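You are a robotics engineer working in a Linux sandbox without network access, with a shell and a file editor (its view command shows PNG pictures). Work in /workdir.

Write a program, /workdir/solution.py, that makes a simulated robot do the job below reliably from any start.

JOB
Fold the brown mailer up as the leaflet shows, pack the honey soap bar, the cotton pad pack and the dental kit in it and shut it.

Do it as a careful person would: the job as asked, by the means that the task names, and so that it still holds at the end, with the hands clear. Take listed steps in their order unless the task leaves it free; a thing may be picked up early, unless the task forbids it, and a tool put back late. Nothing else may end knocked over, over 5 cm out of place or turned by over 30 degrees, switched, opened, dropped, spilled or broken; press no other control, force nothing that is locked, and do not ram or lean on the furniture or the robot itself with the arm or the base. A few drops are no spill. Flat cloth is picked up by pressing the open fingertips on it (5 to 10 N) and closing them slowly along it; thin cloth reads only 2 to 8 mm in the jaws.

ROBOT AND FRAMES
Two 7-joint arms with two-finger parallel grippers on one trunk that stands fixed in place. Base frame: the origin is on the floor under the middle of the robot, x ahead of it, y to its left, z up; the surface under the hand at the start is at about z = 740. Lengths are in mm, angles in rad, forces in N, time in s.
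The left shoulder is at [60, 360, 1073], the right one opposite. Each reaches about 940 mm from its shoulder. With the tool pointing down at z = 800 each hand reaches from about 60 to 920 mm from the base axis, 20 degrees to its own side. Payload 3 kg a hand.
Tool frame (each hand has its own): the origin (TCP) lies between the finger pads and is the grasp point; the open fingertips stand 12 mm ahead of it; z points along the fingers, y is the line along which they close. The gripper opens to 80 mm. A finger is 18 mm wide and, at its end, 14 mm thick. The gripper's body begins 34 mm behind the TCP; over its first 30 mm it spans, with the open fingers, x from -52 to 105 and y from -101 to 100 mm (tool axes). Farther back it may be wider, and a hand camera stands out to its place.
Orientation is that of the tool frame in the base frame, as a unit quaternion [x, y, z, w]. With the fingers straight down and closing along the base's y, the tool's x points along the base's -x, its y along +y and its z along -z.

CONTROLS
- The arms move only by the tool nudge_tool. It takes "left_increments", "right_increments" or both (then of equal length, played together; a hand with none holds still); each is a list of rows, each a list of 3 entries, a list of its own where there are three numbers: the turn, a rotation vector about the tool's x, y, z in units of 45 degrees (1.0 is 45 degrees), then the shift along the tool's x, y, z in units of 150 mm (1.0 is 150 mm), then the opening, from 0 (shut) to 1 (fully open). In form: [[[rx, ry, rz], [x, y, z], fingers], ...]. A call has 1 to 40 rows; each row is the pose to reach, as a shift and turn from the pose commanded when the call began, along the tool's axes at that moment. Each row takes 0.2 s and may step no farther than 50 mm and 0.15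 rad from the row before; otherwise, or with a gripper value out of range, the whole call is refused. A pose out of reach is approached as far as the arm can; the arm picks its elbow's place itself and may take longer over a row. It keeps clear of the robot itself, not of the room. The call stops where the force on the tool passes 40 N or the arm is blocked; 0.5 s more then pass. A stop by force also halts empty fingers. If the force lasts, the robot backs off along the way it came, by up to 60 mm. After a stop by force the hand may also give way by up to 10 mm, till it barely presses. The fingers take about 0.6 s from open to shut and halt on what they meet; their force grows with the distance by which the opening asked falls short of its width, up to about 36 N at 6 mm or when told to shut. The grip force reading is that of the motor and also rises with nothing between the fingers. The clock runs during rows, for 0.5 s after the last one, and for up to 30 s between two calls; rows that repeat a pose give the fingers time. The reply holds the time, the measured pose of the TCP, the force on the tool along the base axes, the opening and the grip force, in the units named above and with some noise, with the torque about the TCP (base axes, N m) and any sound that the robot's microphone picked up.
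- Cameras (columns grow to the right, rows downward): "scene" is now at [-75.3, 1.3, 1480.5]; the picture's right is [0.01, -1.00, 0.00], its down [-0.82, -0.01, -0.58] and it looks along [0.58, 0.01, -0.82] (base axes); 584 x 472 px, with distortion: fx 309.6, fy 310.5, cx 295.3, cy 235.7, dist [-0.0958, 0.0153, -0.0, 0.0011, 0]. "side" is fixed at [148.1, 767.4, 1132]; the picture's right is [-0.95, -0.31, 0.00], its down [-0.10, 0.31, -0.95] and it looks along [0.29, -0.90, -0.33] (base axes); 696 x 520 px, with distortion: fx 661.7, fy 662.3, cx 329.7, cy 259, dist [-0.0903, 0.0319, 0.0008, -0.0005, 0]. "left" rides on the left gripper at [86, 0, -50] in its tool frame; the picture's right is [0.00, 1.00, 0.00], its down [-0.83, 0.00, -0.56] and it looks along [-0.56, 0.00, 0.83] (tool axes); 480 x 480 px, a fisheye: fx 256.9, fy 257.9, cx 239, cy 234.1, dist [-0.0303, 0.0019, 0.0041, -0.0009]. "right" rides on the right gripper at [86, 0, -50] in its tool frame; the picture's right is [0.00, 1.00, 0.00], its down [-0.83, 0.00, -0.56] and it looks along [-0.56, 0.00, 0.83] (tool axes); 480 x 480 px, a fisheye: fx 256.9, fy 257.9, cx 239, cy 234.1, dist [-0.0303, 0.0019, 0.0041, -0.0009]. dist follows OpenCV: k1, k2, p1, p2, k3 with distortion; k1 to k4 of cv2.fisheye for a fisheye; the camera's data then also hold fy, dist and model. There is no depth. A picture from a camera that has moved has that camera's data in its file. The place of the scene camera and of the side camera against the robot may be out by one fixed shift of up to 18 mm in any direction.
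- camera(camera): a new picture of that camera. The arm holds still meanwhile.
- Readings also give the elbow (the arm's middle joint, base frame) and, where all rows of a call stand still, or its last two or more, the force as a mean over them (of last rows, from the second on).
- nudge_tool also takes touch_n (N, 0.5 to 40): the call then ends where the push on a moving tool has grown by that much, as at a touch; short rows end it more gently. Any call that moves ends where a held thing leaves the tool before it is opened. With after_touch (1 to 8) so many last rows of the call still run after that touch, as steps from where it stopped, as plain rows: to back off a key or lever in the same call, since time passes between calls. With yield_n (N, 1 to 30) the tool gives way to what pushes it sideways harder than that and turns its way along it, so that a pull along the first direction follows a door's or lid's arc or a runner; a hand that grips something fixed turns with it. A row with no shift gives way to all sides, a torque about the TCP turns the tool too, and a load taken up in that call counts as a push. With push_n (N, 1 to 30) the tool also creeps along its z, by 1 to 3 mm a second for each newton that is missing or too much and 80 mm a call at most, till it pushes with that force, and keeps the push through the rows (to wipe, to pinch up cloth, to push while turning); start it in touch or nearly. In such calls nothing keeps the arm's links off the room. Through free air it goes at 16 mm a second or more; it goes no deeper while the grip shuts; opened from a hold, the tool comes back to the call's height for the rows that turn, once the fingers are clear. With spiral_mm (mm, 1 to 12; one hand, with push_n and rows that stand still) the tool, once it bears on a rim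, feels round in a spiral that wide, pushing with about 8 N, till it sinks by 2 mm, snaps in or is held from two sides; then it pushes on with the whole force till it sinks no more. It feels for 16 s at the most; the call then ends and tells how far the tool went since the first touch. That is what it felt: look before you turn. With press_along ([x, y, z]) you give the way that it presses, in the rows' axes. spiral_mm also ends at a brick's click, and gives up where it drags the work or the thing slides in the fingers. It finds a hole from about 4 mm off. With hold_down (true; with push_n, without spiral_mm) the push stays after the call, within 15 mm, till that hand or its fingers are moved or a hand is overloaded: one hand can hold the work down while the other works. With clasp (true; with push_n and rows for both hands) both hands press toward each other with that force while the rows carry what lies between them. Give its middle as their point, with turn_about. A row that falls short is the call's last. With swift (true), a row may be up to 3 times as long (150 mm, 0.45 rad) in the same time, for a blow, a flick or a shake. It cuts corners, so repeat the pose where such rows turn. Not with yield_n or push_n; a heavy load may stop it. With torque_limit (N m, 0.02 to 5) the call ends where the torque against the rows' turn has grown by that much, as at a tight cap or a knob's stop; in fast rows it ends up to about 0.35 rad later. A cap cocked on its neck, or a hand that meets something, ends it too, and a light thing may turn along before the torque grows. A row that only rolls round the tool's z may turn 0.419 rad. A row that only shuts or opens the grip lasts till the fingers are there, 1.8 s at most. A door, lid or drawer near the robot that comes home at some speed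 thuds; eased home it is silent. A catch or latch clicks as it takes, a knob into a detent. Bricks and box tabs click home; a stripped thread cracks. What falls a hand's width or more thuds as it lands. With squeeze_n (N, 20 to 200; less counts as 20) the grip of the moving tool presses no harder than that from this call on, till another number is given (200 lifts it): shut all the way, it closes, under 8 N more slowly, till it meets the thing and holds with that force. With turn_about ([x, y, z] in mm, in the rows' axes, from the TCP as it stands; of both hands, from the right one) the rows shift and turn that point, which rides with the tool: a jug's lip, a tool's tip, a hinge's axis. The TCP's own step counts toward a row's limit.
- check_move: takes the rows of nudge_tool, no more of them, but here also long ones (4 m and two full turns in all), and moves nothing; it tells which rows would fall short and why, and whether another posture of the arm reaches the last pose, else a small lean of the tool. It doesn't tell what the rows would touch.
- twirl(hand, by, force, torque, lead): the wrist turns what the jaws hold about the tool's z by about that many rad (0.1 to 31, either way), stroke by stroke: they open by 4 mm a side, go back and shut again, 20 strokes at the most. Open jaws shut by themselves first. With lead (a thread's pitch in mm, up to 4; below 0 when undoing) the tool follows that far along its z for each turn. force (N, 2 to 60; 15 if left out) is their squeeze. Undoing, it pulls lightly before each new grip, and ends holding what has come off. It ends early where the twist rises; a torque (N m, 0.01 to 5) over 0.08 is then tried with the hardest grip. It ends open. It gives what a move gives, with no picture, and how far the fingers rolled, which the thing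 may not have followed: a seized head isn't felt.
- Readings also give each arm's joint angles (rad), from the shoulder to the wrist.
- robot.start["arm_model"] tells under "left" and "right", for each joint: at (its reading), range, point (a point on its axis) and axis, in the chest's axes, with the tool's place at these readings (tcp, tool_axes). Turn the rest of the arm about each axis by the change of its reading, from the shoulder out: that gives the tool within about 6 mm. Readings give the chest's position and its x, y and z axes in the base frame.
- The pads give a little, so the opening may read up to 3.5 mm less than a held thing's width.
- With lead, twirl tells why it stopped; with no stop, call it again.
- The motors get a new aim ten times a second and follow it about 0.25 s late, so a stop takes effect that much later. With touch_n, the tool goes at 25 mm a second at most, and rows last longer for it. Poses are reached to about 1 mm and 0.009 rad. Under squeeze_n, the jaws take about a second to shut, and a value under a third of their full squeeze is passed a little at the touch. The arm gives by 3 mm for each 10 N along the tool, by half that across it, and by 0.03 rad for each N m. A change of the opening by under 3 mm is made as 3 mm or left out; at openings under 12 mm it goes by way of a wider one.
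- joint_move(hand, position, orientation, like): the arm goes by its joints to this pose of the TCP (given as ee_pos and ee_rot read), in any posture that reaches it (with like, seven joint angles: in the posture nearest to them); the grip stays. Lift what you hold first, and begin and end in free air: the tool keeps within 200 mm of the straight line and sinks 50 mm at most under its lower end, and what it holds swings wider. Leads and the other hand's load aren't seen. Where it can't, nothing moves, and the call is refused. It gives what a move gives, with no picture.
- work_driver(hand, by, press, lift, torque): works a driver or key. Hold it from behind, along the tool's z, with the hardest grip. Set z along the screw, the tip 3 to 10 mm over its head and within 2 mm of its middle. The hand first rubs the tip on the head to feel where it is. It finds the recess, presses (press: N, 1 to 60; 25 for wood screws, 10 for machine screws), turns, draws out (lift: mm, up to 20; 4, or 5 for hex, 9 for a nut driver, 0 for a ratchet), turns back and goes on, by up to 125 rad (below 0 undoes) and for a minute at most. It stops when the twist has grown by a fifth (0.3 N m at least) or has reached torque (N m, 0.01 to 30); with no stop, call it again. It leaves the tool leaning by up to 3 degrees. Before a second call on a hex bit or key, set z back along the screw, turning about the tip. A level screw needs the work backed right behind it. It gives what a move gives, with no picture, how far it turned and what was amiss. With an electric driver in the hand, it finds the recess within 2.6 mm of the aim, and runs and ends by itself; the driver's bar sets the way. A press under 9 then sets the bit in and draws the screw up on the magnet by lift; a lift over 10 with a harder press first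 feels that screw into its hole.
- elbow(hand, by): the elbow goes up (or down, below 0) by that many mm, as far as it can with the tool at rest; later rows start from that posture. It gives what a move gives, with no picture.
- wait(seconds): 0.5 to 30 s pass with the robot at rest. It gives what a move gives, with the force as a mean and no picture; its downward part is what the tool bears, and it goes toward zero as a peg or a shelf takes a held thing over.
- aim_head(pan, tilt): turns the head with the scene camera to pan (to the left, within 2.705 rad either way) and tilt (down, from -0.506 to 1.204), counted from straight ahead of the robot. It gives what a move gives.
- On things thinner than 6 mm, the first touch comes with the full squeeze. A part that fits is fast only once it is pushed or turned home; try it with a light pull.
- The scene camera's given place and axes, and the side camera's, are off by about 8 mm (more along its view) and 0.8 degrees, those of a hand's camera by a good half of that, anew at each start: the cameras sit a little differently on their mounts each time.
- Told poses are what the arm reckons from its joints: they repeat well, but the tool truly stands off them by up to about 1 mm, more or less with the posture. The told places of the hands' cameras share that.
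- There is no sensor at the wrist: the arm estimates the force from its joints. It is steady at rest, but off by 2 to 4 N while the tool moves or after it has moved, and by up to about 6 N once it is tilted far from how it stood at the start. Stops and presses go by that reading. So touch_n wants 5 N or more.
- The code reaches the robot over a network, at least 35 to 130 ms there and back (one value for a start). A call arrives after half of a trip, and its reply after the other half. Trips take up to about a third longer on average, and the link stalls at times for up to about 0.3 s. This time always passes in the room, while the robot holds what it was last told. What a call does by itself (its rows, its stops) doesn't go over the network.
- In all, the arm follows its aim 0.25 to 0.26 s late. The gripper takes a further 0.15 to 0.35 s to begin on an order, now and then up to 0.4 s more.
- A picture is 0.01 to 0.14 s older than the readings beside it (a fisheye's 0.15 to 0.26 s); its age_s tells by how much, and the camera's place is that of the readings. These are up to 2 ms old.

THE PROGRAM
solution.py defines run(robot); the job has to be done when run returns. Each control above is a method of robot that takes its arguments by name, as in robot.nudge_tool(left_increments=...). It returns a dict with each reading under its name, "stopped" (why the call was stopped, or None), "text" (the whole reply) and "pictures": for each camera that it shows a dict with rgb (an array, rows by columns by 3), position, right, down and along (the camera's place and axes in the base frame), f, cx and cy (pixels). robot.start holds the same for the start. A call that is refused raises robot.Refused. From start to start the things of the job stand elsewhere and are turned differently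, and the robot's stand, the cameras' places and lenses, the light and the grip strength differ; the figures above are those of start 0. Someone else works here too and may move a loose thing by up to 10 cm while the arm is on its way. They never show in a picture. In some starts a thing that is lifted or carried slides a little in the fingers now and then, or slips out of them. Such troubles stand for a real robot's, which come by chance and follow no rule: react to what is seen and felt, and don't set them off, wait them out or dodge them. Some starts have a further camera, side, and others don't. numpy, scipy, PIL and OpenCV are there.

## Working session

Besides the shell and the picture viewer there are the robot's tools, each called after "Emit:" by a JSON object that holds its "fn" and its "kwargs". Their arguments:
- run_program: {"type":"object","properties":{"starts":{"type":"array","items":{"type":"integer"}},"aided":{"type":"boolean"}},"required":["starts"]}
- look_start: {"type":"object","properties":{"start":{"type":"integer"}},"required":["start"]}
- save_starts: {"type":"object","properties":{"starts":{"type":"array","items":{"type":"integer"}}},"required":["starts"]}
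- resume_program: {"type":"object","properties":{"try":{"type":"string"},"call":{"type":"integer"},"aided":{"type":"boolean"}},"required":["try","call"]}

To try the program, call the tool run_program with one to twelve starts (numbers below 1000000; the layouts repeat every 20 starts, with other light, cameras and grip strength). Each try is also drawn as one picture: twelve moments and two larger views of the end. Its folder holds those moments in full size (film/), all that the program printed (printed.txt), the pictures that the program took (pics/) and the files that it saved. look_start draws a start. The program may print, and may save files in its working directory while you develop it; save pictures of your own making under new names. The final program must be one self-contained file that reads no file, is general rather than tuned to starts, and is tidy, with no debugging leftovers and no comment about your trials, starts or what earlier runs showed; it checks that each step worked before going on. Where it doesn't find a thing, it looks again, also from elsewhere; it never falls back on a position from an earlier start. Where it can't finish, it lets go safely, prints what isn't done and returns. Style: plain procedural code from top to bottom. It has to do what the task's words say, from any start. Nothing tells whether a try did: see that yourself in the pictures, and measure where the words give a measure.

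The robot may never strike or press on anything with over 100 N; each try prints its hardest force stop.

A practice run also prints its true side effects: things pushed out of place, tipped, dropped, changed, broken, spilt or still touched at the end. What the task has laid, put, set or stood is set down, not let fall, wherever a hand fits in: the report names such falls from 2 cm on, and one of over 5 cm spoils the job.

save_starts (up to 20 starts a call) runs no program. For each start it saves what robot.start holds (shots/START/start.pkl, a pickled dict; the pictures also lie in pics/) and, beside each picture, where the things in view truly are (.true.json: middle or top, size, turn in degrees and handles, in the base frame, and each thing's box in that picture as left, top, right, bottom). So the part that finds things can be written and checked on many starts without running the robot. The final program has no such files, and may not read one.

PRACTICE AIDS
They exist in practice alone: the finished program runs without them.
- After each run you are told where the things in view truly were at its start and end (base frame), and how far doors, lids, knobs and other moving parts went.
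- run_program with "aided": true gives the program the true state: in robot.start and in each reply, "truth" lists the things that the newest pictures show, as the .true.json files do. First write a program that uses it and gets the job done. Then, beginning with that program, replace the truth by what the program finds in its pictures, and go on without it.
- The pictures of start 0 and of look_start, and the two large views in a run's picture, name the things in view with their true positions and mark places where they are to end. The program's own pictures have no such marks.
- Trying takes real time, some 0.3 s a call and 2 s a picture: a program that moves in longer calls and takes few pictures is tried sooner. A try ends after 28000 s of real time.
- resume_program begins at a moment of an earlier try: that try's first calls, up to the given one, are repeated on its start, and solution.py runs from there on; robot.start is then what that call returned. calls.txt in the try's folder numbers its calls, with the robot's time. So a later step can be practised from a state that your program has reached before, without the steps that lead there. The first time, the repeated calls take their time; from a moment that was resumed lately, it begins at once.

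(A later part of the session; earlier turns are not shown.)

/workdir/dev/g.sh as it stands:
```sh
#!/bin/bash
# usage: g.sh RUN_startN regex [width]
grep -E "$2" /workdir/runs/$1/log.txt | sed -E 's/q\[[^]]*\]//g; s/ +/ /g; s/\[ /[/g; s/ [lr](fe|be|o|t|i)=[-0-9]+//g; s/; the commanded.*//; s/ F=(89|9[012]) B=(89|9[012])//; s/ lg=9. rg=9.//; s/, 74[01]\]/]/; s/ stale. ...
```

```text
truly, parts that move: brown mailer right outer wall turns from 90 (shut) to 0 (open) degrees: -0 at the start, -0.1 to 90.3 on the way, 89.6 at the end; brown mailer front wall turns from 90 (shut) to 0 (open) degrees: 0 at the start, -38 to 118.1 on the way, 89.4 at the end; brown mailer back wall turns from 90 (shut) to 0 (open) degrees: -0 at the start, -0 to 137.8 on the way, 91 at the end; brown mailer right front ear turns from 90 (shut) to 0 (open) degrees: -0 at the start, -0 to 159.4 on the way, 89.5 at the end; brown mailer right back ear turns from 90 (shut) to 0 (open) degrees: 0 at the start, 0 to 160.8 on the way, 89.5 at the end; brown mailer right wall top turns from 90 (shut) to 0 (open) degrees: 0 at the start, 0 to 98.2 on the way, 88.9 at the end; brown mailer right inner wall turns from 90 (shut) to 0 (open) degrees: 0 at the start, 0 to 110.2 on the way, 90.5 at the end; brown mailer left outer wall turns from 90 (shut) to 0 (open) degrees: -0 at the start, -2.4 to 90.2 on the way, 89.6 at the end

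start 87: the program ran to its end; ended at 121 s after 57 calls; force stops 0; side effects: welcome box front is still touched; picture: runs/080_start87/film.png
truly, at the start (base frame, mm): brown mailer middle [587.0, -199.0, 741.0], turned 142.0 degrees; honey soap bar middle [506.0, 230.0, 753.0], turned 171.0 degrees; brown mailer inside top [585.0, -202.0, 743.0], turned 142.0 degrees; cotton pad pack middle [479.0, 152.0, 752.0], turned 164.0 degrees; dental kit middle [455.0, 82.0, 752.0], turned 158.0 degrees; welcome goods tray middle [482.0, 159.0, 744.0], turned 161.0 degrees; brown mailer left outer wall middle [690.0, -280.0, 741.0], turned to -0.0 degrees (shut 90.0, open 0.0); brown mailer back wall middle [531.0, -270.0, 741.0], turned to -0.0 degrees (shut 90.0, open 0.0); brown mailer left back ear middle [627.0, -343.0, 741.0], turned to 0.0 degrees (shut 90.0, open 0.0); brown mailer left wall top middle [719.0, -302.0, 741.0], turned to 0.0 degrees (shut 90.0, open 0.0); brown mailer front wall middle [642.0, -128.0, 741.0], turned to 0.0 degrees (shut 90.0, open 0.0); brown mailer left front ear middle [737.0, -203.0, 741.0], turned to -0.0 degrees (shut 90.0, open 0.0); brown mailer left inner wall middle [746.0, -323.0, 741.0], turned to 0.0 degrees (shut 90.0, open 0.0); brown mailer lid middle [477.0, -340.0, 741.0], turned to -0.0 degrees (shut 90.0, open 0.0); brown mailer left lid wing middle [565.0, -408.0, 741.0], turned to 0.0 degrees (shut 90.0, open 0.0); brown mailer right back ear middle [437.0, -195.0, 741.0], turned to 0.0 degrees (shut 90.0, open 0.0)
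truly, at the end (base frame, mm): brown mailer middle [500.0, -614.0, 950.0], turned -141.0 degrees; honey soap bar middle [506.0, 230.0, 753.0], turned 171.0 degrees; brown mailer inside top [502.0, -617.0, 948.0], turned -141.0 degrees; cotton pad pack middle [479.0, 152.0, 752.0], turned 164.0 degrees; dental kit middle [455.0, 82.0, 752.0], turned 158.0 degrees; brown mailer front wall middle [477.0, -587.0, 1023.0], turned to 52.6 degrees (shut 90.0, open 0.0); brown mailer right front ear middle [383.0, -663.0, 1020.0], turned to 0.0 degrees (shut 90.0, open 0.0); brown mailer right outer wall middle [398.0, -696.0, 948.0], turned to 0.3 degrees (shut 90.0, open 0.0); brown mailer left front ear middle [571.0, -511.0, 1023.0], turned to 0.0 degrees (shut 90.0, open 0.0); brown mailer right wall top middle [370.0, -719.0, 948.0], turned to -0.0 degrees (shut 90.0, open 0.0); brown mailer left outer wall middle [602.0, -531.0, 951.0], turned to 0.0 degrees (shut 90.0, open 0.0); brown mailer right inner wall middle [343.0, -741.0, 948.0], turned to -0.0 degrees (shut 90.0, open 0.0); brown mailer back wall middle [540.0, -662.0, 885.0], turned to 0.5 degrees (shut 90.0, open 0.0); brown mailer right back ear middle [446.0, -737.0, 885.0], turned to 0.4 degrees (shut 90.0, open 0.0); brown mailer left wall top middle [629.0, -509.0, 952.0], turned to -0.0 degrees (shut 90.0, open 0.0); brown mailer left back ear middle [633.0, -585.0, 888.0], turned to 0.0 degrees (shut 90.0, open 0.0)
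truly, parts that move: brown mailer left outer wall turns from 90 (shut) to 0 (open) degrees: -0 at the start, -0 to 0.1 on the way, 0 at the end; brown mailer back wall turns from 90 (shut) to 0 (open) degrees: -0 at the start, -0 to 0.8 on the way, 0.5 at the end; brown mailer left back ear turns from 90 (shut) to 0 (open) degrees: 0 at the start, 0 to 0 on the way, 0 at the end; brown mailer left wall top turns from 90 (shut) to 0 (open) degrees: 0 at the start, 0 to 0 on the way, -0 at the end; brown mailer front wall turns from 90 (shut) to 0 (open) degrees: 0 at the start, 0 to 120.9 on the way, 52.6 at the end; brown mailer left front ear turns from 90 (shut) to 0 (open) degrees: -0 at the start, -0 to -0 on the way, 0 at the end; brown mailer left inner wall turns from 90 (shut) to 0 (open) degrees: 0 at the start, 0 to 0 on the way, 0 at the end; brown mailer lid turns from 90 (shut) to 0 (open) degrees: -0 at the start, -0 to -0 on the way, -0 at the end

start 88: the program ran to its end; ended at 931 s after 345 calls; force stops 0; side effects: none; picture: runs/080_start88/film.png
truly, at the start (base frame, mm): brown mailer middle [452.0, -193.0, 741.0], turned -95.0 degrees; honey soap bar middle [455.0, 147.0, 753.0], turned -77.0 degrees; brown mailer inside top [456.0, -193.0, 743.0], turned -95.0 degrees; cotton pad pack middle [538.0, 152.0, 752.0], turned -83.0 degrees; dental kit middle [612.0, 157.0, 752.0], turned -89.0 degrees; brown mailer right back ear middle [529.0, -321.0, 741.0], turned to 0.0 degrees (shut 90.0, open 0.0); brown mailer right lid wing middle [620.0, -320.0, 741.0], turned to 0.0 degrees (shut 90.0, open 0.0); brown mailer right outer wall middle [440.0, -323.0, 741.0], turned to -0.0 degrees (shut 90.0, open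 0.0); brown mailer right wall top middle [437.0, -359.0, 741.0], turned to 0.0 degrees (shut 90.0, open 0.0); brown mailer back wall middle [542.0, -201.0, 741.0], turned to -0.0 degrees (shut 90.0, open 0.0); brown mailer right inner wall middle [434.0, -394.0, 741.0], turned to 0.0 degrees (shut 90.0, open 0.0); brown mailer lid middle [630.0, -209.0, 741.0], turned to -0.0 degrees (shut 90.0, open 0.0); welcome goods tray middle [530.0, 152.0, 744.0], turned -87.0 degrees; brown mailer right front ear middle [353.0, -305.0, 741.0], turned to -0.0 degrees (shut 90.0, open 0.0); brown mailer tuck flap middle [714.0, -217.0, 741.0], turned to -0.0 degrees (shut 90.0, open 0.0); brown mailer front wall middle [363.0, -185.0, 741.0], turned to 0.0 degrees (shut 90.0, open 0.0)
truly, at the end (base frame, mm): brown mailer middle [431.0, -119.0, 741.0], turned -86.0 degrees; honey soap bar middle [462.0, -83.0, 752.0], turned -87.0 degrees; brown mailer inside top [435.0, -119.0, 743.0], turned -86.0 degrees; cotton pad pack middle [465.0, -161.0, 751.0], turned -87.0 degrees; dental kit middle [424.0, -116.0, 751.0], turned -86.0 degrees; brown mailer left wall top middle [424.0, -24.0, 807.0], turned to 89.3 degrees (shut 90.0, open 0.0); brown mailer right wall top middle [438.0, -214.0, 807.0], turned to 89.8 degrees (shut 90.0, open 0.0); brown mailer right front ear middle [406.0, -216.0, 773.0], turned to 89.5 degrees (shut 90.0, open 0.0); brown mailer left outer wall middle [424.0, -21.0, 774.0], turned to 89.6 degrees (shut 90.0, open 0.0); brown mailer right outer wall middle [438.0, -217.0, 774.0], turned to 89.6 degrees (shut 90.0, open 0.0); brown mailer left lid wing middle [426.0, -33.0, 780.0], turned to 92.8 degrees (shut 90.0, open 0.0); brown mailer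 right lid wing middle [439.0, -204.0, 780.0], turned to 93.3 degrees (shut 90.0, open 0.0); brown mailer left front ear middle [392.0, -27.0, 773.0], turned to 89.5 degrees (shut 90.0, open 0.0); brown mailer left inner wall middle [424.0, -28.0, 775.0], turned to 90.1 degrees (shut 90.0, open 0.0); brown mailer right inner wall middle [438.0, -210.0, 775.0], turned to 89.5 degrees (shut 90.0, open 0.0); brown mailer left back ear middle [455.0, -22.0, 772.0], turned to 89.5 degrees (shut 90.0, open 0.0)
truly, parts that move: brown mailer right back ear turns from 90 (shut) to 0 (open) degrees: 0 at the start, 0 to 160.5 on the way, 89.5 at the end; brown mailer right lid wing turns from 90 (shut) to 0 (open) degrees: 0 at the start, -0.7 to 157.3 on the way, 93.3 at the end; brown mailer right outer wall turns from 90 (shut) to 0 (open) degrees: -0 at the start, -0 to 90.3 on the way, 89.6 at the end; brown mailer right wall top turns from 90 (shut) to 0 (open) degrees: 0 at the start, 0 to 98 on the way, 89.8 at the end; brown mailer back wall turns from 90 (shut) to 0 (open) degrees: -0 at the start, -0 to 137.7 on the way, 91 at the end; brown mailer right inner wall turns from 90 (shut) to 0 (open) degrees: 0 at the start, 0 to 104.4 on the way, 89.5 at the end; brown mailer lid turns from 90 (shut) to 0 (open) degrees: -0 at the start, -74 to 91.4 on the way, 91.4 at the end; brown mailer right front ear turns from 90 (shut) to 0 (open) degrees: -0 at the start, -0 to 160.3 on the way, 89.5 at the end

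start 92: the program ran to its end; ended at 927 s after 353 calls; force stops 1, the hardest at 40 N; side effects: none; picture: runs/080_start92/film.png
truly, at the start (base frame, mm): brown mailer middle [475.0, -120.0, 741.0], turned 143.0 degrees; honey soap bar middle [503.0, 227.0, 753.0], turned 82.0 degrees; brown mailer inside top [473.0, -123.0, 743.0], turned 143.0 degrees; cotton pad pack middle [424.0, 254.0, 752.0], turned 75.0 degrees; dental kit middle [354.0, 277.0, 752.0], turned 69.0 degrees; brown mailer left inner wall middle [636.0, -242.0, 741.0], turned to 0.0 degrees (shut 90.0, open 0.0); brown mailer left wall top middle [608.0, -221.0, 741.0], turned to 0.0 degrees (shut 90.0, open 0.0); brown mailer left outer wall middle [580.0, -199.0, 741.0], turned to -0.0 degrees (shut 90.0, open 0.0); welcome goods tray middle [432.0, 251.0, 744.0], turned 72.0 degrees; brown mailer left front ear middle [625.0, -122.0, 741.0], turned to -0.0 degrees (shut 90.0, open 0.0); mailer leaflet middle [860.0, -120.0, 873.0], turned -111.0 degrees; brown mailer left back ear middle [518.0, -263.0, 741.0], turned to 0.0 degrees (shut 90.0, open 0.0); brown mailer left lid wing middle [455.0, -329.0, 741.0], turned to 0.0 degrees (shut 90.0, open 0.0); brown mailer front wall middle [530.0, -48.0, 741.0], turned to 0.0 degrees (shut 90.0, open 0.0); brown mailer back wall middle [421.0, -191.0, 741.0], turned to -0.0 degrees (shut 90.0, open 0.0); brown mailer right front ear middle [433.0, 24.0, 741.0], turned to -0.0 degrees (shut 90.0, open 0.0)
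truly, at the end (base frame, mm): brown mailer middle [425.0, -127.0, 741.0], turned -86.0 degrees; honey soap bar middle [456.0, -87.0, 752.0], turned 94.0 degrees; brown mailer inside top [429.0, -126.0, 743.0], turned -86.0 degrees; cotton pad pack middle [459.0, -165.0, 751.0], turned 94.0 degrees; dental kit middle [417.0, -124.0, 751.0], turned 93.0 degrees; brown mailer left wall top middle [419.0, -32.0, 807.0], turned to 89.1 degrees (shut 90.0, open 0.0); brown mailer right wall top middle [432.0, -222.0, 807.0], turned to 89.4 degrees (shut 90.0, open 0.0); brown mailer left outer wall middle [418.0, -28.0, 774.0], turned to 89.6 degrees (shut 90.0, open 0.0); brown mailer right front ear middle [400.0, -224.0, 773.0], turned to 89.5 degrees (shut 90.0, open 0.0); brown mailer right outer wall middle [432.0, -225.0, 774.0], turned to 89.6 degrees (shut 90.0, open 0.0); brown mailer left lid wing middle [420.0, -41.0, 780.0], turned to 93.0 degrees (shut 90.0, open 0.0); brown mailer right lid wing middle [432.0, -212.0, 780.0], turned to 92.5 degrees (shut 90.0, open 0.0); brown mailer left front ear middle [387.0, -34.0, 773.0], turned to 89.6 degrees (shut 90.0, open 0.0); brown mailer left inner wall middle [419.0, -36.0, 775.0], turned to 90.3 degrees (shut 90.0, open 0.0); brown mailer right inner wall middle [432.0, -218.0, 775.0], turned to 89.9 degrees (shut 90.0, open 0.0); brown mailer left back ear middle [450.0, -30.0, 772.0], turned to 89.5 degrees (shut 90.0, open 0.0)
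truly, parts that move: brown mailer left inner wall turns from 90 (shut) to 0 (open) degrees: 0 at the start, 0 to 103.9 on the way, 90.3 at the end; brown mailer left wall top turns from 90 (shut) to 0 (open) degrees: 0 at the start, 0 to 98 on the way, 89.1 at the end; brown mailer left outer wall turns from 90 (shut) to 0 (open) degrees: -0 at the start, -2.6 to 90.3 on the way, 89.6 at the end; brown mailer left front ear turns from 90 (shut) to 0 (open) degrees: -0 at the start, -0 to 159.8 on the way, 89.6 at the end; brown mailer left back ear turns from 90 (shut) to 0 (open) degrees: 0 at the start, -0.7 to 158.6 on the way, 89.5 at the end; brown mailer left lid wing turns from 90 (shut) to 0 (open) degrees: 0 at the start, -1.2 to 156.7 on the way, 93 at the end; brown mailer front wall turns from 90 (shut) to 0 (open) degrees: 0 at the start, -39 to 121.7 on the way, 89.4 at the end; brown mailer back wall turns from 90 (shut) to 0 (open) degrees: -0 at the start, -0 to 138.1 on the way, 91 at the end

start 94: the program ran to its end; ended at 978 s after 376 calls; force stops 1, the hardest at 40 N; side effects: none; picture: runs/080_start94/film.png
truly, at the start (base frame, mm): brown mailer middle [459.0, -182.0, 741.0], turned -101.0 degrees; honey soap bar middle [459.0, 252.0, 753.0], turned -118.0 degrees; brown mailer inside top [462.0, -183.0, 743.0], turned -101.0 degrees; cotton pad pack middle [525.0, 201.0, 752.0], turned -124.0 degrees; dental kit middle [583.0, 156.0, 752.0], turned -130.0 degrees; brown mailer back wall middle [547.0, -200.0, 741.0], turned to -0.0 degrees (shut 90.0, open 0.0); brown mailer right outer wall middle [433.0, -311.0, 741.0], turned to -0.0 degrees (shut 90.0, open 0.0); brown mailer right back ear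 middle [522.0, -318.0, 741.0], turned to 0.0 degrees (shut 90.0, open 0.0); welcome goods tray middle [518.0, 206.0, 744.0], turned -128.0 degrees; brown mailer front wall middle [371.0, -165.0, 741.0], turned to 0.0 degrees (shut 90.0, open 0.0); brown mailer right wall top middle [426.0, -346.0, 741.0], turned to 0.0 degrees (shut 90.0, open 0.0); brown mailer right front ear middle [348.0, -283.0, 741.0], turned to -0.0 degrees (shut 90.0, open 0.0); brown mailer lid middle [634.0, -217.0, 741.0], turned to -0.0 degrees (shut 90.0, open 0.0); brown mailer right inner wall middle [420.0, -381.0, 741.0], turned to 0.0 degrees (shut 90.0, open 0.0); brown mailer right lid wing middle [613.0, -326.0, 741.0], turned to 0.0 degrees (shut 90.0, open 0.0); brown mailer left back ear middle [569.0, -81.0, 741.0], turned to 0.0 degrees (shut 90.0, open 0.0)
truly, at the end (base frame, mm): brown mailer middle [421.0, -117.0, 741.0], turned -86.0 degrees; honey soap bar middle [443.0, -81.0, 752.0], turned -84.0 degrees; brown mailer inside top [425.0, -117.0, 743.0], turned -86.0 degrees; cotton pad pack middle [451.0, -160.0, 751.0], turned -85.0 degrees; dental kit middle [409.0, -114.0, 751.0], turned -85.0 degrees; brown mailer left wall top middle [413.0, -22.0, 807.0], turned to 88.5 degrees (shut 90.0, open 0.0); brown mailer right wall top middle [428.0, -212.0, 807.0], turned to 89.3 degrees (shut 90.0, open 0.0); brown mailer left outer wall middle [413.0, -19.0, 774.0], turned to 89.6 degrees (shut 90.0, open 0.0); brown mailer right front ear middle [396.0, -214.0, 773.0], turned to 89.5 degrees (shut 90.0, open 0.0); brown mailer left lid wing middle [415.0, -31.0, 780.0], turned to 93.0 degrees (shut 90.0, open 0.0); brown mailer right outer wall middle [428.0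, -215.0, 774.0], turned to 89.6 degrees (shut 90.0, open 0.0); brown mailer right lid wing middle [428.0, -203.0, 780.0], turned to 92.4 degrees (shut 90.0, open 0.0); brown mailer left inner wall middle [414.0, -26.0, 775.0], turned to 90.9 degrees (shut 90.0, open 0.0); brown mailer left front ear middle [381.0, -24.0, 773.0], turned to 89.5 degrees (shut 90.0, open 0.0); brown mailer right inner wall middle [428.0, -208.0, 775.0], turned to 90.1 degrees (shut 90.0, open 0.0); brown mailer left back ear middle [445.0, -20.0, 772.0], turned to 89.5 degrees (shut 90.0, open 0.0)
truly, parts that move: brown mailer back wall turns from 90 (shut) to 0 (open) degrees: -0 at the start, -0 to 137.7 on the way, 91 at the end; brown mailer right outer wall turns from 90 (shut) to 0 (open) degrees: -0 at the start, -0 to 89.8 on the way, 89.6 at the end; brown mailer right back ear turns from 90 (shut) to 0 (open) degrees: 0 at the start, 0 to 160.3 on the way, 89.5 at the end; brown mailer front wall turns from 90 (shut) to 0 (open) degrees: 0 at the start, -37.1 to 119 on the way, 89.4 at the end; brown mailer right wall top turns from 90 (shut) to 0 (open) degrees: 0 at the start, 0 to 97.9 on the way, 89.3 at the end; brown mailer right front ear turns from 90 (shut) to 0 (open) degrees: -0 at the start, -0 to 160 on the way, 89.5 at the end; brown mailer lid turns from 90 (shut) to 0 (open) degrees: -0 at the start, -74.2 to 91.3 on the way, 91.3 at the end; brown mailer right inner wall turns from 90 (shut) to 0 (open) degrees: 0 at the start, 0 to 105.6 on the way, 90.1 at the end

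start 95: the program ran to its end; ended at 889 s after 326 calls; force stops 0; side effects: none; picture: runs/080_start95/film.png
truly, at the start (base frame, mm): brown mailer middle [509.0, -188.0, 741.0], turned -111.0 degrees; honey soap bar middle [473.0, 116.0, 753.0], turned -64.0 degrees; brown mailer inside top [513.0, -190.0, 743.0], turned -111.0 degrees; cotton pad pack middle [553.0, 138.0, 752.0], turned -71.0 degrees; dental kit middle [624.0, 158.0, 752.0], turned -77.0 degrees; brown mailer lid middle [676.0, -252.0, 741.0], turned to -0.0 degrees (shut 90.0, open 0.0); brown mailer back wall middle [594.0, -220.0, 741.0], turned to -0.0 degrees (shut 90.0, open 0.0); brown mailer right lid wing middle [637.0, -356.0, 741.0], turned to 0.0 degrees (shut 90.0, open 0.0); brown mailer right back ear middle [549.0, -332.0, 741.0], turned to 0.0 degrees (shut 90.0, open 0.0); brown mailer tuck flap middle [755.0, -282.0, 741.0], turned to -0.0 degrees (shut 90.0, open 0.0); brown mailer left lid wing middle [716.0, -148.0, 741.0], turned to 0.0 degrees (shut 90.0, open 0.0); brown mailer left back ear middle [635.0, -107.0, 741.0], turned to 0.0 degrees (shut 90.0, open 0.0); brown mailer right outer wall middle [463.0, -311.0, 741.0], turned to -0.0 degrees (shut 90.0, open 0.0); welcome goods tray middle [545.0, 136.0, 744.0], turned -74.0 degrees; brown mailer right wall top middle [450.0, -344.0, 741.0], turned to 0.0 degrees (shut 90.0, open 0.0); brown mailer left outer wall middle [556.0, -66.0, 741.0], turned to -0.0 degrees (shut 90.0, open 0.0)
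truly, at the end (base frame, mm): brown mailer middle [422.0, -119.0, 741.0], turned -86.0 degrees; honey soap bar middle [443.0, -79.0, 752.0], turned -85.0 degrees; brown mailer inside top [426.0, -119.0, 743.0], turned -86.0 degrees; cotton pad pack middle [454.0, -155.0, 751.0], turned -87.0 degrees; dental kit middle [410.0, -116.0, 751.0], turned -85.0 degrees; brown mailer left wall top middle [415.0, -24.0, 807.0], turned to 85.8 degrees (shut 90.0, open 0.0); brown mailer right wall top middle [429.0, -214.0, 807.0], turned to 84.9 degrees (shut 90.0, open 0.0); brown mailer left outer wall middle [415.0, -21.0, 774.0], turned to 89.6 degrees (shut 90.0, open 0.0); brown mailer right front ear middle [396.0, -216.0, 773.0], turned to 89.5 degrees (shut 90.0, open 0.0); brown mailer left lid wing middle [417.0, -33.0, 780.0], turned to 92.7 degrees (shut 90.0, open 0.0); brown mailer right outer wall middle [429.0, -217.0, 774.0], turned to 89.6 degrees (shut 90.0, open 0.0); brown mailer left inner wall middle [415.0, -28.0, 775.0], turned to 93.6 degrees (shut 90.0, open 0.0); brown mailer right lid wing middle [429.0, -205.0, 780.0], turned to 91.6 degrees (shut 90.0, open 0.0); brown mailer left front ear middle [383.0, -26.0, 773.0], turned to 89.6 degrees (shut 90.0, open 0.0); brown mailer right inner wall middle [428.0, -210.0, 775.0], turned to 94.5 degrees (shut 90.0, open 0.0); brown mailer left back ear middle [446.0, -22.0, 772.0], turned to 89.5 degrees (shut 90.0, open 0.0)
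truly, parts that move: brown mailer lid turns from 90 (shut) to 0 (open) degrees: -0 at the start, -73.9 to 91.4 on the way, 91.4 at the end; brown mailer back wall turns from 90 (shut) to 0 (open) degrees: -0 at the start, -0 to 137.7 on the way, 91 at the end; brown mailer right lid wing turns from 90 (shut) to 0 (open) degrees: 0 at the start, -0.9 to 154.5 on the way, 91.6 at the end; brown mailer right back ear turns from 90 (shut) to 0 (open) degrees: 0 at the start, 0 to 160.7 on the way, 89.5 at the end; brown mailer tuck flap turns from 90 (shut) to 0 (open) degrees: -0 at the start, -2.1 to 121.2 on the way, 88.2 at the end; brown mailer left lid wing turns from 90 (shut) to 0 (open) degrees: 0 at the start, -1.2 to 156.1 on the way, 92.7 at the end; brown mailer left back ear turns from 90 (shut) to 0 (open) degrees: 0 at the start, -0.4 to 157.3 on the way, 89.5 at the end; brown mailer right outer wall turns from 90 (shut) to 0 (open) degrees: -0 at the start, -0.1 to 90.3 on the way, 89.6 at the end

start 96: the program ran to its end; ended at 893 s after 329 calls; force stops 0; side effects: none; picture: runs/080_start96/film.png
truly, at the start (base frame, mm): brown mailer middle [506.0, -288.0, 741.0], turned -90.0 degrees; honey soap bar middle [456.0, 165.0, 753.0], turned -173.0 degrees; brown mailer inside top [510.0, -288.0, 743.0], turned -90.0 degrees; cotton pad pack middle [452.0, 82.0, 752.0], turned 180.0 degrees; dental kit middle [447.0, 8.0, 752.0], turned 174.0 degrees; brown mailer back wall middle [596.0, -288.0, 741.0], turned to -0.0 degrees (shut 90.0, open 0.0); brown mailer right back ear middle [595.0, -409.0, 741.0], turned to 0.0 degrees (shut 90.0, open 0.0); brown mailer right outer wall middle [506.0, -419.0, 741.0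], turned to -0.0 degrees (shut 90.0, open 0.0); brown mailer lid middle [685.0, -288.0, 741.0], turned to -0.0 degrees (shut 90.0, open 0.0); brown mailer front wall middle [416.0, -288.0, 741.0], turned to 0.0 degrees (shut 90.0, open 0.0); brown mailer right wall top middle [506.0, -455.0, 741.0], turned to 0.0 degrees (shut 90.0, open 0.0); brown mailer right lid wing middle [685.0, -399.0, 741.0], turned to 0.0 degrees (shut 90.0, open 0.0); brown mailer left back ear middle [595.0, -168.0, 741.0], turned to 0.0 degrees (shut 90.0, open 0.0); brown mailer left outer wall middle [506.0, -157.0, 741.0], turned to -0.0 degrees (shut 90.0, open 0.0); brown mailer right front ear middle [417.0, -409.0, 741.0], turned to -0.0 degrees (shut 90.0, open 0.0); brown mailer right inner wall middle [506.0, -490.0, 741.0], turned to 0.0 degrees (shut 90.0, open 0.0)
truly, at the end (base frame, mm): brown mailer middle [394.0, -160.0, 741.0], turned -85.0 degrees; honey soap bar middle [419.0, -118.0, 752.0], turned -85.0 degrees; brown mailer inside top [398.0, -159.0, 743.0], turned -85.0 degrees; cotton pad pack middle [427.0, -197.0, 751.0], turned -85.0 degrees; dental kit middle [385.0, -155.0, 751.0], turned -85.0 degrees; brown mailer left wall top middle [387.0, -65.0, 807.0], turned to 88.4 degrees (shut 90.0, open 0.0); brown mailer right wall top middle [402.0, -254.0, 807.0], turned to 88.6 degrees (shut 90.0, open 0.0); brown mailer left outer wall middle [386.0, -61.0, 774.0], turned to 89.6 degrees (shut 90.0, open 0.0); brown mailer right front ear middle [370.0, -257.0, 773.0], turned to 89.5 degrees (shut 90.0, open 0.0); brown mailer left lid wing middle [389.0, -74.0, 780.0], turned to 93.1 degrees (shut 90.0, open 0.0); brown mailer right outer wall middle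 [403.0, -258.0, 774.0], turned to 89.6 degrees (shut 90.0, open 0.0); brown mailer left inner wall middle [387.0, -68.0, 775.0], turned to 90.9 degrees (shut 90.0, open 0.0); brown mailer left front ear middle [355.0, -67.0, 773.0], turned to 89.5 degrees (shut 90.0, open 0.0); brown mailer right lid wing middle [403.0, -245.0, 780.0], turned to 92.0 degrees (shut 90.0, open 0.0); brown mailer right inner wall middle [402.0, -251.0, 775.0], turned to 90.7 degrees (shut 90.0, open 0.0); brown mailer left back ear middle [418.0, -62.0, 772.0], turned to 89.5 degrees (shut 90.0, open 0.0)
truly, parts that move: brown mailer back wall turns from 90 (shut) to 0 (open) degrees: -0 at the start, -0 to 137.6 on the way, 90.9 at the end; brown mailer right back ear turns from 90 (shut) to 0 (open) degrees: 0 at the start, 0 to 160.2 on the way, 89.5 at the end; brown mailer right outer wall turns from 90 (shut) to 0 (open) degrees: -0 at the start, -0 to 90.3 on the way, 89.6 at the end; brown mailer lid turns from 90 (shut) to 0 (open) degrees: -0 at the start, -74.6 to 91.5 on the way, 91.5 at the end; brown mailer front wall turns from 90 (shut) to 0 (open) degrees: 0 at the start, -36.2 to 119.8 on the way, 89.4 at the end; brown mailer right wall top turns from 90 (shut) to 0 (open) degrees: 0 at the start, 0 to 97.7 on the way, 88.6 at the end; brown mailer right lid wing turns from 90 (shut) to 0 (open) degrees: 0 at the start, -0.7 to 155.3 on the way, 92 at the end; brown mailer left back ear turns from 90 (shut) to 0 (open) degrees: 0 at the start, -0.3 to 156.4 on the way, 89.5 at the end

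start 97: the program ran to its end; ended at 857 s after 327 calls; force stops 0; side effects: none; picture: runs/080_start97/film.png
truly, at the start (base frame, mm): brown mailer middle [493.0, -246.0, 741.0], turned -80.0 degrees; honey soap bar middle [609.0, 173.0, 753.0], turned 116.0 degrees; brown mailer inside top [497.0, -245.0, 743.0], turned -80.0 degrees; cotton pad pack middle [529.0, 151.0, 752.0], turned 109.0 degrees; dental kit middle [457.0, 131.0, 752.0], turned 103.0 degrees; welcome goods tray middle [537.0, 153.0, 744.0], turned 106.0 degrees; brown mailer left inner wall middle [459.0, -46.0, 741.0], turned to 0.0 degrees (shut 90.0, open 0.0); brown mailer left wall top middle [465.0, -81.0, 741.0], turned to 0.0 degrees (shut 90.0, open 0.0); brown mailer front wall middle [404.0, -261.0, 741.0], turned to 0.0 degrees (shut 90.0, open 0.0); brown mailer left back ear middle [560.0, -112.0, 741.0], turned to 0.0 degrees (shut 90.0, open 0.0); brown mailer right front ear middle [425.0, -379.0, 741.0], turned to -0.0 degrees (shut 90.0, open 0.0); brown mailer left outer wall middle [471.0, -116.0, 741.0], turned to -0.0 degrees (shut 90.0, open 0.0); brown mailer right outer wall middle [514.0, -375.0, 741.0], turned to -0.0 degrees (shut 90.0, open 0.0); brown mailer left front ear middle [385.0, -142.0, 741.0], turned to -0.0 degrees (shut 90.0, open 0.0); brown mailer left lid wing middle [651.0, -107.0, 741.0], turned to 0.0 degrees (shut 90.0, open 0.0); brown mailer back wall middle [582.0, -231.0, 741.0], turned to -0.0 degrees (shut 90.0, open 0.0)
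truly, at the end (base frame, mm): brown mailer middle [424.0, -120.0, 741.0], turned -86.0 degrees; honey soap bar middle [448.0, -81.0, 752.0], turned 92.0 degrees; brown mailer inside top [428.0, -120.0, 743.0], turned -86.0 degrees; cotton pad pack middle [453.0, -160.0, 751.0], turned 93.0 degrees; dental kit middle [412.0, -118.0, 751.0], turned 93.0 degrees; brown mailer left wall top middle [417.0, -25.0, 807.0], turned to 82.8 degrees (shut 90.0, open 0.0); brown mailer right wall top middle [431.0, -215.0, 807.0], turned to 89.2 degrees (shut 90.0, open 0.0); brown mailer left outer wall middle [416.0, -22.0, 774.0], turned to 89.6 degrees (shut 90.0, open 0.0); brown mailer right front ear middle [399.0, -217.0, 773.0], turned to 89.5 degrees (shut 90.0, open 0.0); brown mailer left lid wing middle [418.0, -34.0, 780.0], turned to 91.6 degrees (shut 90.0, open 0.0); brown mailer right outer wall middle [431.0, -218.0, 774.0], turned to 89.6 degrees (shut 90.0, open 0.0); brown mailer left inner wall middle [417.0, -29.0, 775.0], turned to 96.5 degrees (shut 90.0, open 0.0); brown mailer right lid wing middle [431.0, -205.0, 780.0], turned to 93.2 degrees (shut 90.0, open 0.0); brown mailer left front ear middle [384.0, -28.0, 773.0], turned to 89.5 degrees (shut 90.0, open 0.0); brown mailer right inner wall middle [431.0, -211.0, 775.0], turned to 90.1 degrees (shut 90.0, open 0.0); brown mailer left back ear middle [448.0, -23.0, 772.0], turned to 89.5 degrees (shut 90.0, open 0.0)
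truly, parts that move: brown mailer left inner wall turns from 90 (shut) to 0 (open) degrees: 0 at the start, 0 to 109.4 on the way, 96.5 at the end; brown mailer left wall top turns from 90 (shut) to 0 (open) degrees: 0 at the start, 0 to 98.3 on the way, 82.8 at the end; brown mailer front wall turns from 90 (shut) to 0 (open) degrees: 0 at the start, -37 to 120.5 on the way, 89.4 at the end; brown mailer left back ear turns from 90 (shut) to 0 (open) degrees: 0 at the start, -0.3 to 158 on the way, 89.5 at the end; brown mailer right front ear turns from 90 (shut) to 0 (open) degrees: -0 at the start, -0 to 158.9 on the way, 89.5 at the end; brown mailer left outer wall turns from 90 (shut) to 0 (open) degrees: -0 at the start, -2.6 to 90.2 on the way, 89.6 at the end; brown mailer right outer wall turns from 90 (shut) to 0 (open) degrees: -0 at the start, -0 to 90.3 on the way, 89.6 at the end; brown mailer left front ear turns from 90 (shut) to 0 (open) degrees: -0 at the start, -0 to 157.6 on the way, 89.5 at the end

start 98: the program ran to its end; ended at 864 s after 326 calls; force stops 0; side effects: none; picture: runs/080_start98/film.png
truly, at the start (base frame, mm): brown mailer middle [505.0, -161.0, 741.0], turned -86.0 degrees; honey soap bar middle [500.0, 195.0, 753.0], turned -99.0 degrees; brown mailer inside top [509.0, -160.0, 743.0], turned -86.0 degrees; cotton pad pack middle [578.0, 167.0, 752.0], turned -106.0 degrees; dental kit middle [648.0, 143.0, 752.0], turned -112.0 degrees; welcome goods tray middle [571.0, 170.0, 744.0], turned -109.0 degrees; brown mailer right back ear middle [603.0, -274.0, 741.0], turned to 0.0 degrees (shut 90.0, open 0.0); brown mailer right lid wing middle [692.0, -258.0, 741.0], turned to 0.0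 degrees (shut 90.0, open 0.0); brown mailer right outer wall middle [515.0, -291.0, 741.0], turned to -0.0 degrees (shut 90.0, open 0.0); brown mailer right wall top middle [518.0, -327.0, 741.0], turned to 0.0 degrees (shut 90.0, open 0.0); brown mailer right inner wall middle [520.0, -362.0, 741.0], turned to 0.0 degrees (shut 90.0, open 0.0); brown mailer back wall middle [595.0, -154.0, 741.0], turned to -0.0 degrees (shut 90.0, open 0.0); brown mailer lid middle [683.0, -147.0, 741.0], turned to -0.0 degrees (shut 90.0, open 0.0); brown mailer left inner wall middle [489.0, 41.0, 741.0], turned to 0.0 degrees (shut 90.0, open 0.0); brown mailer right front ear middle [426.0, -288.0, 741.0], turned to -0.0 degrees (shut 90.0, open 0.0); brown mailer left wall top middle [492.0, 6.0, 741.0], turned to 0.0 degrees (shut 90.0, open 0.0)
truly, at the end (base frame, mm): brown mailer middle [419.0, -119.0, 741.0], turned -86.0 degrees; honey soap bar middle [438.0, -82.0, 752.0], turned -85.0 degrees; brown mailer inside top [423.0, -119.0, 743.0], turned -86.0 degrees; cotton pad pack middle [447.0, -160.0, 751.0], turned -86.0 degrees; dental kit middle [404.0, -114.0, 751.0], turned -85.0 degrees; brown mailer left wall top middle [412.0, -24.0, 807.0], turned to 84.1 degrees (shut 90.0, open 0.0); brown mailer right wall top middle [426.0, -214.0, 807.0], turned to 89.6 degrees (shut 90.0, open 0.0); brown mailer left outer wall middle [411.0, -21.0, 774.0], turned to 89.6 degrees (shut 90.0, open 0.0); brown mailer left lid wing middle [413.0, -33.0, 780.0], turned to 91.4 degrees (shut 90.0, open 0.0); brown mailer right front ear middle [394.0, -216.0, 773.0], turned to 89.5 degrees (shut 90.0, open 0.0); brown mailer right outer wall middle [426.0, -217.0, 774.0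], turned to 89.6 degrees (shut 90.0, open 0.0); brown mailer left inner wall middle [412.0, -28.0, 775.0], turned to 95.2 degrees (shut 90.0, open 0.0); brown mailer left front ear middle [379.0, -26.0, 773.0], turned to 89.5 degrees (shut 90.0, open 0.0); brown mailer right lid wing middle [426.0, -204.0, 780.0], turned to 93.0 degrees (shut 90.0, open 0.0); brown mailer right inner wall middle [426.0, -210.0, 775.0], turned to 89.8 degrees (shut 90.0, open 0.0); brown mailer left back ear middle [443.0, -22.0, 772.0], turned to 89.5 degrees (shut 90.0, open 0.0)
truly, parts that move: brown mailer right back ear turns from 90 (shut) to 0 (open) degrees: 0 at the start, 0 to 160.2 on the way, 89.5 at the end; brown mailer right lid wing turns from 90 (shut) to 0 (open) degrees: 0 at the start, -1.2 to 156.9 on the way, 93 at the end; brown mailer right outer wall turns from 90 (shut) to 0 (open) degrees: -0 at the start, -0.1 to 90.2 on the way, 89.6 at the end; brown mailer right wall top turns from 90 (shut) to 0 (open) degrees: 0 at the start, 0 to 98.4 on the way, 89.6 at the end; brown mailer right inner wall turns from 90 (shut) to 0 (open) degrees: 0 at the start, 0 to 109.1 on the way, 89.8 at the end; brown mailer back wall turns from 90 (shut) to 0 (open) degrees: -0 at the start, -0 to 137.7 on the way, 91.1 at the end; brown mailer lid turns from 90 (shut) to 0 (open) degrees: -0 at the start, -73.6 to 91.3 on the way, 91.3 at the end; brown mailer left inner wall turns from 90 (shut) to 0 (open) degrees: 0 at the start, 0 to 103.7 on the way, 95.2 at the end

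start 99: the program ran to its end; ended at 878 s after 328 calls; force stops 0; side effects: none; picture: runs/080_start99/film.png
truly, at the start (base frame, mm): brown mailer middle [499.0, -199.0, 741.0], turned -103.0 degrees; honey soap bar middle [498.0, 248.0, 753.0], turned -173.0 degrees; brown mailer inside top [503.0, -200.0, 743.0], turned -103.0 degrees; cotton pad pack middle [494.0, 166.0, 752.0], turned -179.0 degrees; dental kit middle [491.0, 92.0, 752.0], turned 175.0 degrees; welcome goods tray middle [494.0, 174.0, 744.0], turned 177.0 degrees; brown mailer right outer wall middle [470.0, -327.0, 741.0], turned to -0.0 degrees (shut 90.0, open 0.0); brown mailer left inner wall middle [544.0, -2.0, 741.0], turned to 0.0 degrees (shut 90.0, open 0.0); brown mailer right wall top middle [462.0, -362.0, 741.0], turned to 0.0 degrees (shut 90.0, open 0.0); brown mailer right front ear middle [386.0, -297.0, 741.0], turned to -0.0 degrees (shut 90.0, open 0.0); brown mailer right back ear middle [559.0, -336.0, 741.0], turned to 0.0 degrees (shut 90.0, open 0.0); brown mailer front wall middle [411.0, -179.0, 741.0], turned to 0.0 degrees (shut 90.0, open 0.0); brown mailer back wall middle [587.0, -219.0, 741.0], turned to -0.0 degrees (shut 90.0, open 0.0); brown mailer right inner wall middle [454.0, -396.0, 741.0], turned to 0.0 degrees (shut 90.0, open 0.0); brown mailer left wall top middle [536.0, -36.0, 741.0], turned to 0.0 degrees (shut 90.0, open 0.0); brown mailer right lid wing middle [649.0, -347.0, 741.0], turned to 0.0 degrees (shut 90.0, open 0.0)
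truly, at the end (base frame, mm): brown mailer middle [429.0, -117.0, 741.0], turned -85.0 degrees; honey soap bar middle [456.0, -78.0, 752.0], turned -83.0 degrees; brown mailer inside top [433.0, -117.0, 743.0], turned -85.0 degrees; cotton pad pack middle [465.0, -156.0, 751.0], turned -85.0 degrees; dental kit middle [423.0, -114.0, 751.0], turned -84.0 degrees; brown mailer left wall top middle [420.0, -22.0, 807.0], turned to 89.0 degrees (shut 90.0, open 0.0); brown mailer right wall top middle [437.0, -212.0, 807.0], turned to 90.1 degrees (shut 90.0, open 0.0); brown mailer left outer wall middle [420.0, -19.0, 774.0], turned to 89.6 degrees (shut 90.0, open 0.0); brown mailer right front ear middle [405.0, -215.0, 773.0], turned to 89.5 degrees (shut 90.0, open 0.0); brown mailer left lid wing middle [422.0, -32.0, 780.0], turned to 93.6 degrees (shut 90.0, open 0.0); brown mailer right outer wall middle [438.0, -215.0, 774.0], turned to 89.6 degrees (shut 90.0, open 0.0); brown mailer left inner wall middle [421.0, -26.0, 775.0], turned to 90.3 degrees (shut 90.0, open 0.0); brown mailer left front ear middle [388.0, -25.0, 773.0], turned to 89.5 degrees (shut 90.0, open 0.0); brown mailer right lid wing middle [438.0, -203.0, 780.0], turned to 92.2 degrees (shut 90.0, open 0.0); brown mailer right inner wall middle [437.0, -208.0, 775.0], turned to 89.3 degrees (shut 90.0, open 0.0); brown mailer left back ear middle [451.0, -19.0, 772.0], turned to 89.5 degrees (shut 90.0, open 0.0)
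truly, parts that move: brown mailer right outer wall turns from 90 (shut) to 0 (open) degrees: -0 at the start, -0 to 90.3 on the way, 89.6 at the end; brown mailer left inner wall turns from 90 (shut) to 0 (open) degrees: 0 at the start, 0 to 103.7 on the way, 90.3 at the end; brown mailer right wall top turns from 90 (shut) to 0 (open) degrees: 0 at the start, 0 to 98.2 on the way, 90.1 at the end; brown mailer right front ear turns from 90 (shut) to 0 (open) degrees: -0 at the start, -0 to 160.5 on the way, 89.5 at the end; brown mailer right back ear turns from 90 (shut) to 0 (open) degrees: 0 at the start, 0 to 159.3 on the way, 89.5 at the end; brown mailer front wall turns from 90 (shut) to 0 (open) degrees: 0 at the start, -35.8 to 119.6 on the way, 89.4 at the end; brown mailer back wall turns from 90 (shut) to 0 (open) degrees: -0 at the start, -0 to 137.4 on the way, 91 at the end; brown mailer right inner wall turns from 90 (shut) to 0 (open) degrees: 0 at the start, 0 to 105.1 on the way, 89.3 at the end
```

```bash
cd /workdir; for n in 82 83 84 88 92 94 95 96 97 98 99; do echo "== $n: $(tail -1 runs/080_start$n/printed.txt)"; dev/g.sh 080_start$n 'Broken|!!' 175 | grep -vE 'as much as|heard: click|left the tool' | cut -c1-200; done; echo; dev/g.sh 080_start87 '^##|!!' 260
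```

```text
== 82: 
14 t26 slide_flat:891 |r [3 73 3] F[1 -1 0] w80 M[417, -294, 742] y-85 t0 !! row 18 (right hand):  passed its limit at 40 N (the readings are from after the stop)
## Broken off (slide the mailer within reach): row 18 (right hand):  passed its limit at 40 N (the readings are from after the stop)
31 t66 touch_down:269 hold_down:275 fold_front_wall:944 |l [2 -139 12] F[0 0 -1] w0.0 |r [0 27 8] F[1 1 0] w70 M[417, -294] y-85 t0 !! row 13 (right hand):  changed by as much
55 t132 touch_down:269 hold_down:275 fold_back_wall:986 |l [-66 -58 37] F[1 2 1] w3.0 |r [65 108 10] F[1 -1 3] w0.0 F=90 M[419, -260, 742] y-86 t0 !! row 12 (right hand):  cha
139 t406 roll_side:1124 raise_side:1151 fold_side:1204 |l [-99 0 10] F[0 0 2] w3.0 |r [107 -8 17] F[-1 -1 0] w80 F=84 B=89 M[524, -247] y-84 t0 !! row 23 (right hand):  passed
## Broken off (lock the right side): row 23 (right hand):  passed its limit at 40 N (the readings are from after the stop)
== 83: 
22 t46 touch_down:269 hold_down:275 fold_front_wall:944 |l [2 -139 12] F[-2 -2 0] w0.0 |r [0 28 8] F[0 0 1] w71 M[557, -254] y-83 t0 !! row 15 (right hand):  changed by as muc
44 t112 touch_down:269 hold_down:275 fold_back_wall:986 |l [-67 -57 36] F[0 -1 -2] w2.9 |r [65 108 10] F[-1 -1 2] w0.0 F=90 M[450, -190, 742] y-86 t0 !! row 13 (right hand):  
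== 84: 
22 t48 touch_down:269 hold_down:275 fold_front_wall:944 |l [2 -139 12] F[-1 1 0] w0.0 |r [1 27 8] F[-1 0 2] w70 M[509, -272] y-71 t0 !! row 14 (right hand):  changed by as muc
44 t114 touch_down:269 hold_down:275 fold_back_wall:986 |l [-66 -57 38] F[0 0 0] w2.9 |r [64 108 10] F[-1 -2 2] w0.0 F=90 M[431, -190, 742] y-86 t0 !! row 13 (right hand):  ch
== 88: 
22 t44 touch_down:269 hold_down:275 fold_front_wall:944 |l [1 -139 11] F[0 0 0] w0.0 |r [0 28 9] F[-1 1 2] w71 M[452, -193] y-95 t0 !! row 13 (right hand):  changed by as much
45 t109 touch_down:269 hold_down:275 fold_back_wall:986 |l [-66 -59 37] F[1 0 -1] w2.9 |r [65 108 11] F[-1 1 3] w0.0 F=90 M[449, -190, 742] y-86 t0 !! row 12 (right hand):  ch
== 92: 
22 t41 touch_down:269 hold_down:275 fold_front_wall:944 |l [2 -139 12] F[-3 -1 2] w0.0 |r [1 28 8] F[1 0 1] w70 M[475, -120] y143 t0 !! row 12 (right hand):  changed by as muc
57 t136 touch_down:269 hold_down:275 fold_back_wall:986 |l [-67 -58 37] F[2 3 4] w3.1 |r [64 106 10] F[-1 0 2] w0.0 F=90 M[419, -120, 742] y-86 t0 !! row 12 (right hand):  cha
144 t418 lock_side:1168 lock_side:1698 fold_side:1205 |l [-98 -1 8] F[3 0 5] w2.7 |r [96 -26 30] F[-3 1 0] w9.2 F=88 B=88 M[491, -175, 742] y-88 t0 !! row 3 (left hand):  pass
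## Broken off (lock the right side): row 3 (left hand):  passed its limit at 40 N (the readings are from after the stop)
== 94: 
22 t43 touch_down:269 hold_down:275 fold_front_wall:944 |l [2 -139 13] F[1 -1 2] w0.0 |r [1 26 9] F[1 2 1] w71 M[459, -182] y-101 t0 !! row 11 (right hand):  changed by as muc
45 t108 touch_down:269 hold_down:275 fold_back_wall:986 |l [-67 -58 37] F[-1 2 0] w2.9 |r [65 108 10] F[1 0 3] w0.0 F=90 M[450, -169, 742] y-86 t0 !! row 12 (right hand):  cha
133 t398 lock_side:1168 lock_side:1698 fold_side:1205 |l [-97 -2 8] F[3 -4 -1] w2.9 |r [98 -27 30] F[-1 1 1] w9.3 F=88 B=88 M[481, -177, 742] y-89 t0 !! row 2 (left hand):  pa
## Broken off (lock the right side): row 2 (left hand):  passed its limit at 40 N (the readings are from after the stop)
## Broken off (pack the cotton pad pack): the cotton pad pack is not where it was.
== 95: 
22 t44 touch_down:269 hold_down:275 fold_front_wall:944 |l [2 -140 12] F[-2 -1 1] w0.0 |r [0 26 8] F[0 -2 -1] w70 M[510, -188] y-111 t0 !! row 13 (right hand):  changed by as 
44 t110 touch_down:269 hold_down:275 fold_back_wall:986 |l [-65 -57 37] F[-3 1 2] w2.8 |r [65 108 10] F[-2 -3 1] w0.0 F=90 M[450, -229, 742] y-86 t0 !! row 12 (right hand):  c
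== 96: 
22 t45 touch_down:269 hold_down:275 fold_front_wall:944 |l [2 -139 12] F[0 0 -1] w0.0 |r [0 26 8] F[-2 -3 -1] w71 M[506, -288] y-90 t0 !! row 12 (right hand):  changed by as m
45 t110 touch_down:269 hold_down:275 fold_back_wall:986 |l [-65 -58 37] F[0 0 0] w2.9 |r [65 108 10] F[-1 -2 1] w0.0 F=90 M[430, -300, 742] y-81 t0 !! row 13 (right hand):  ch
== 97: 
22 t45 touch_down:269 hold_down:275 fold_front_wall:944 |l [2 -139 13] F[0 2 -2] w0.0 |r [0 29 8] F[1 0 3] w71 M[493, -245] y-80 t0 !! row 14 (right hand):  changed by as much
45 t109 touch_down:269 hold_down:275 fold_back_wall:986 |l [-66 -58 37] F[-1 -1 -2] w2.9 |r [65 108 10] F[0 -2 3] w0.0 F=90 M[450, -209, 742] y-86 t0 !! row 14 (right hand):  
== 98: 
22 t45 touch_down:269 hold_down:275 fold_front_wall:944 |l [2 -139 11] F[1 0 0] w0.0 |r [1 28 8] F[1 0 0] w71 M[505, -161] y-86 t0 !! row 12 (right hand):  changed by as much 
45 t111 touch_down:269 hold_down:275 fold_back_wall:986 |l [-66 -58 36] F[0 1 1] w2.9 |r [65 108 10] F[1 1 1] w0.0 F=90 M[451, -169, 742] y-86 t0 !! row 13 (right hand):  chan
== 99: 
22 t43 touch_down:269 hold_down:275 fold_front_wall:944 |l [2 -139 12] F[2 -4 0] w0.0 |r [1 27 8] F[-1 -1 2] w70 M[499, -199] y-103 t0 !! row 11 (right hand):  changed by as m
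45 t108 touch_down:269 hold_down:275 fold_back_wall:986 |l [-67 -56 36] F[0 -2 1] w2.9 |r [66 107 10] F[-1 -2 3] w0.0 F=90 M[452, -208, 742] y-86 t0 !! row 13 (right hand):  c

## SURVEY M[587, -199] y142 t0 err[0.5 0.2]y0.2 z737.7 slide [-10. 0. 0.]
13 t20 touch_down:269 feel_table:900 |l [0 -45 6] F[-1 1 3] w0.0 M[587, -199, 742] y142 t0 !! row 8 (left hand):  changed by as much as was asked
## LOOK2 c18 t25 touch the mailer: M[587, -199, 742] y142 t0 err[-0. 0.2]y0.2 q 0.92 
22 t41 touch_down:269 hold_down:275 fold_front_wall:944 |l [1 -139 13] F[1 0 1] w0.0 |r [0 27 8] F[1 2 -1] w69 M[587, -199] y142 t0 !! row 14 (right hand):  changed by as much as was asked
## LOOK3 c38 t80 fold up the front wall: F=71 M[586, -199, 742] y142 t0 err[-0.1 -0. ]y0.2 T+3 q 0.91 
## LOOK4 c57 t120 turn the mailer: F=53 M[500, -614, 950] y-141 t46 err[-196.5 -322.1]y55.0 F+19 q 0.15 0.08 0.18 
## Not done: make out the mailer, and the steps after it.
```

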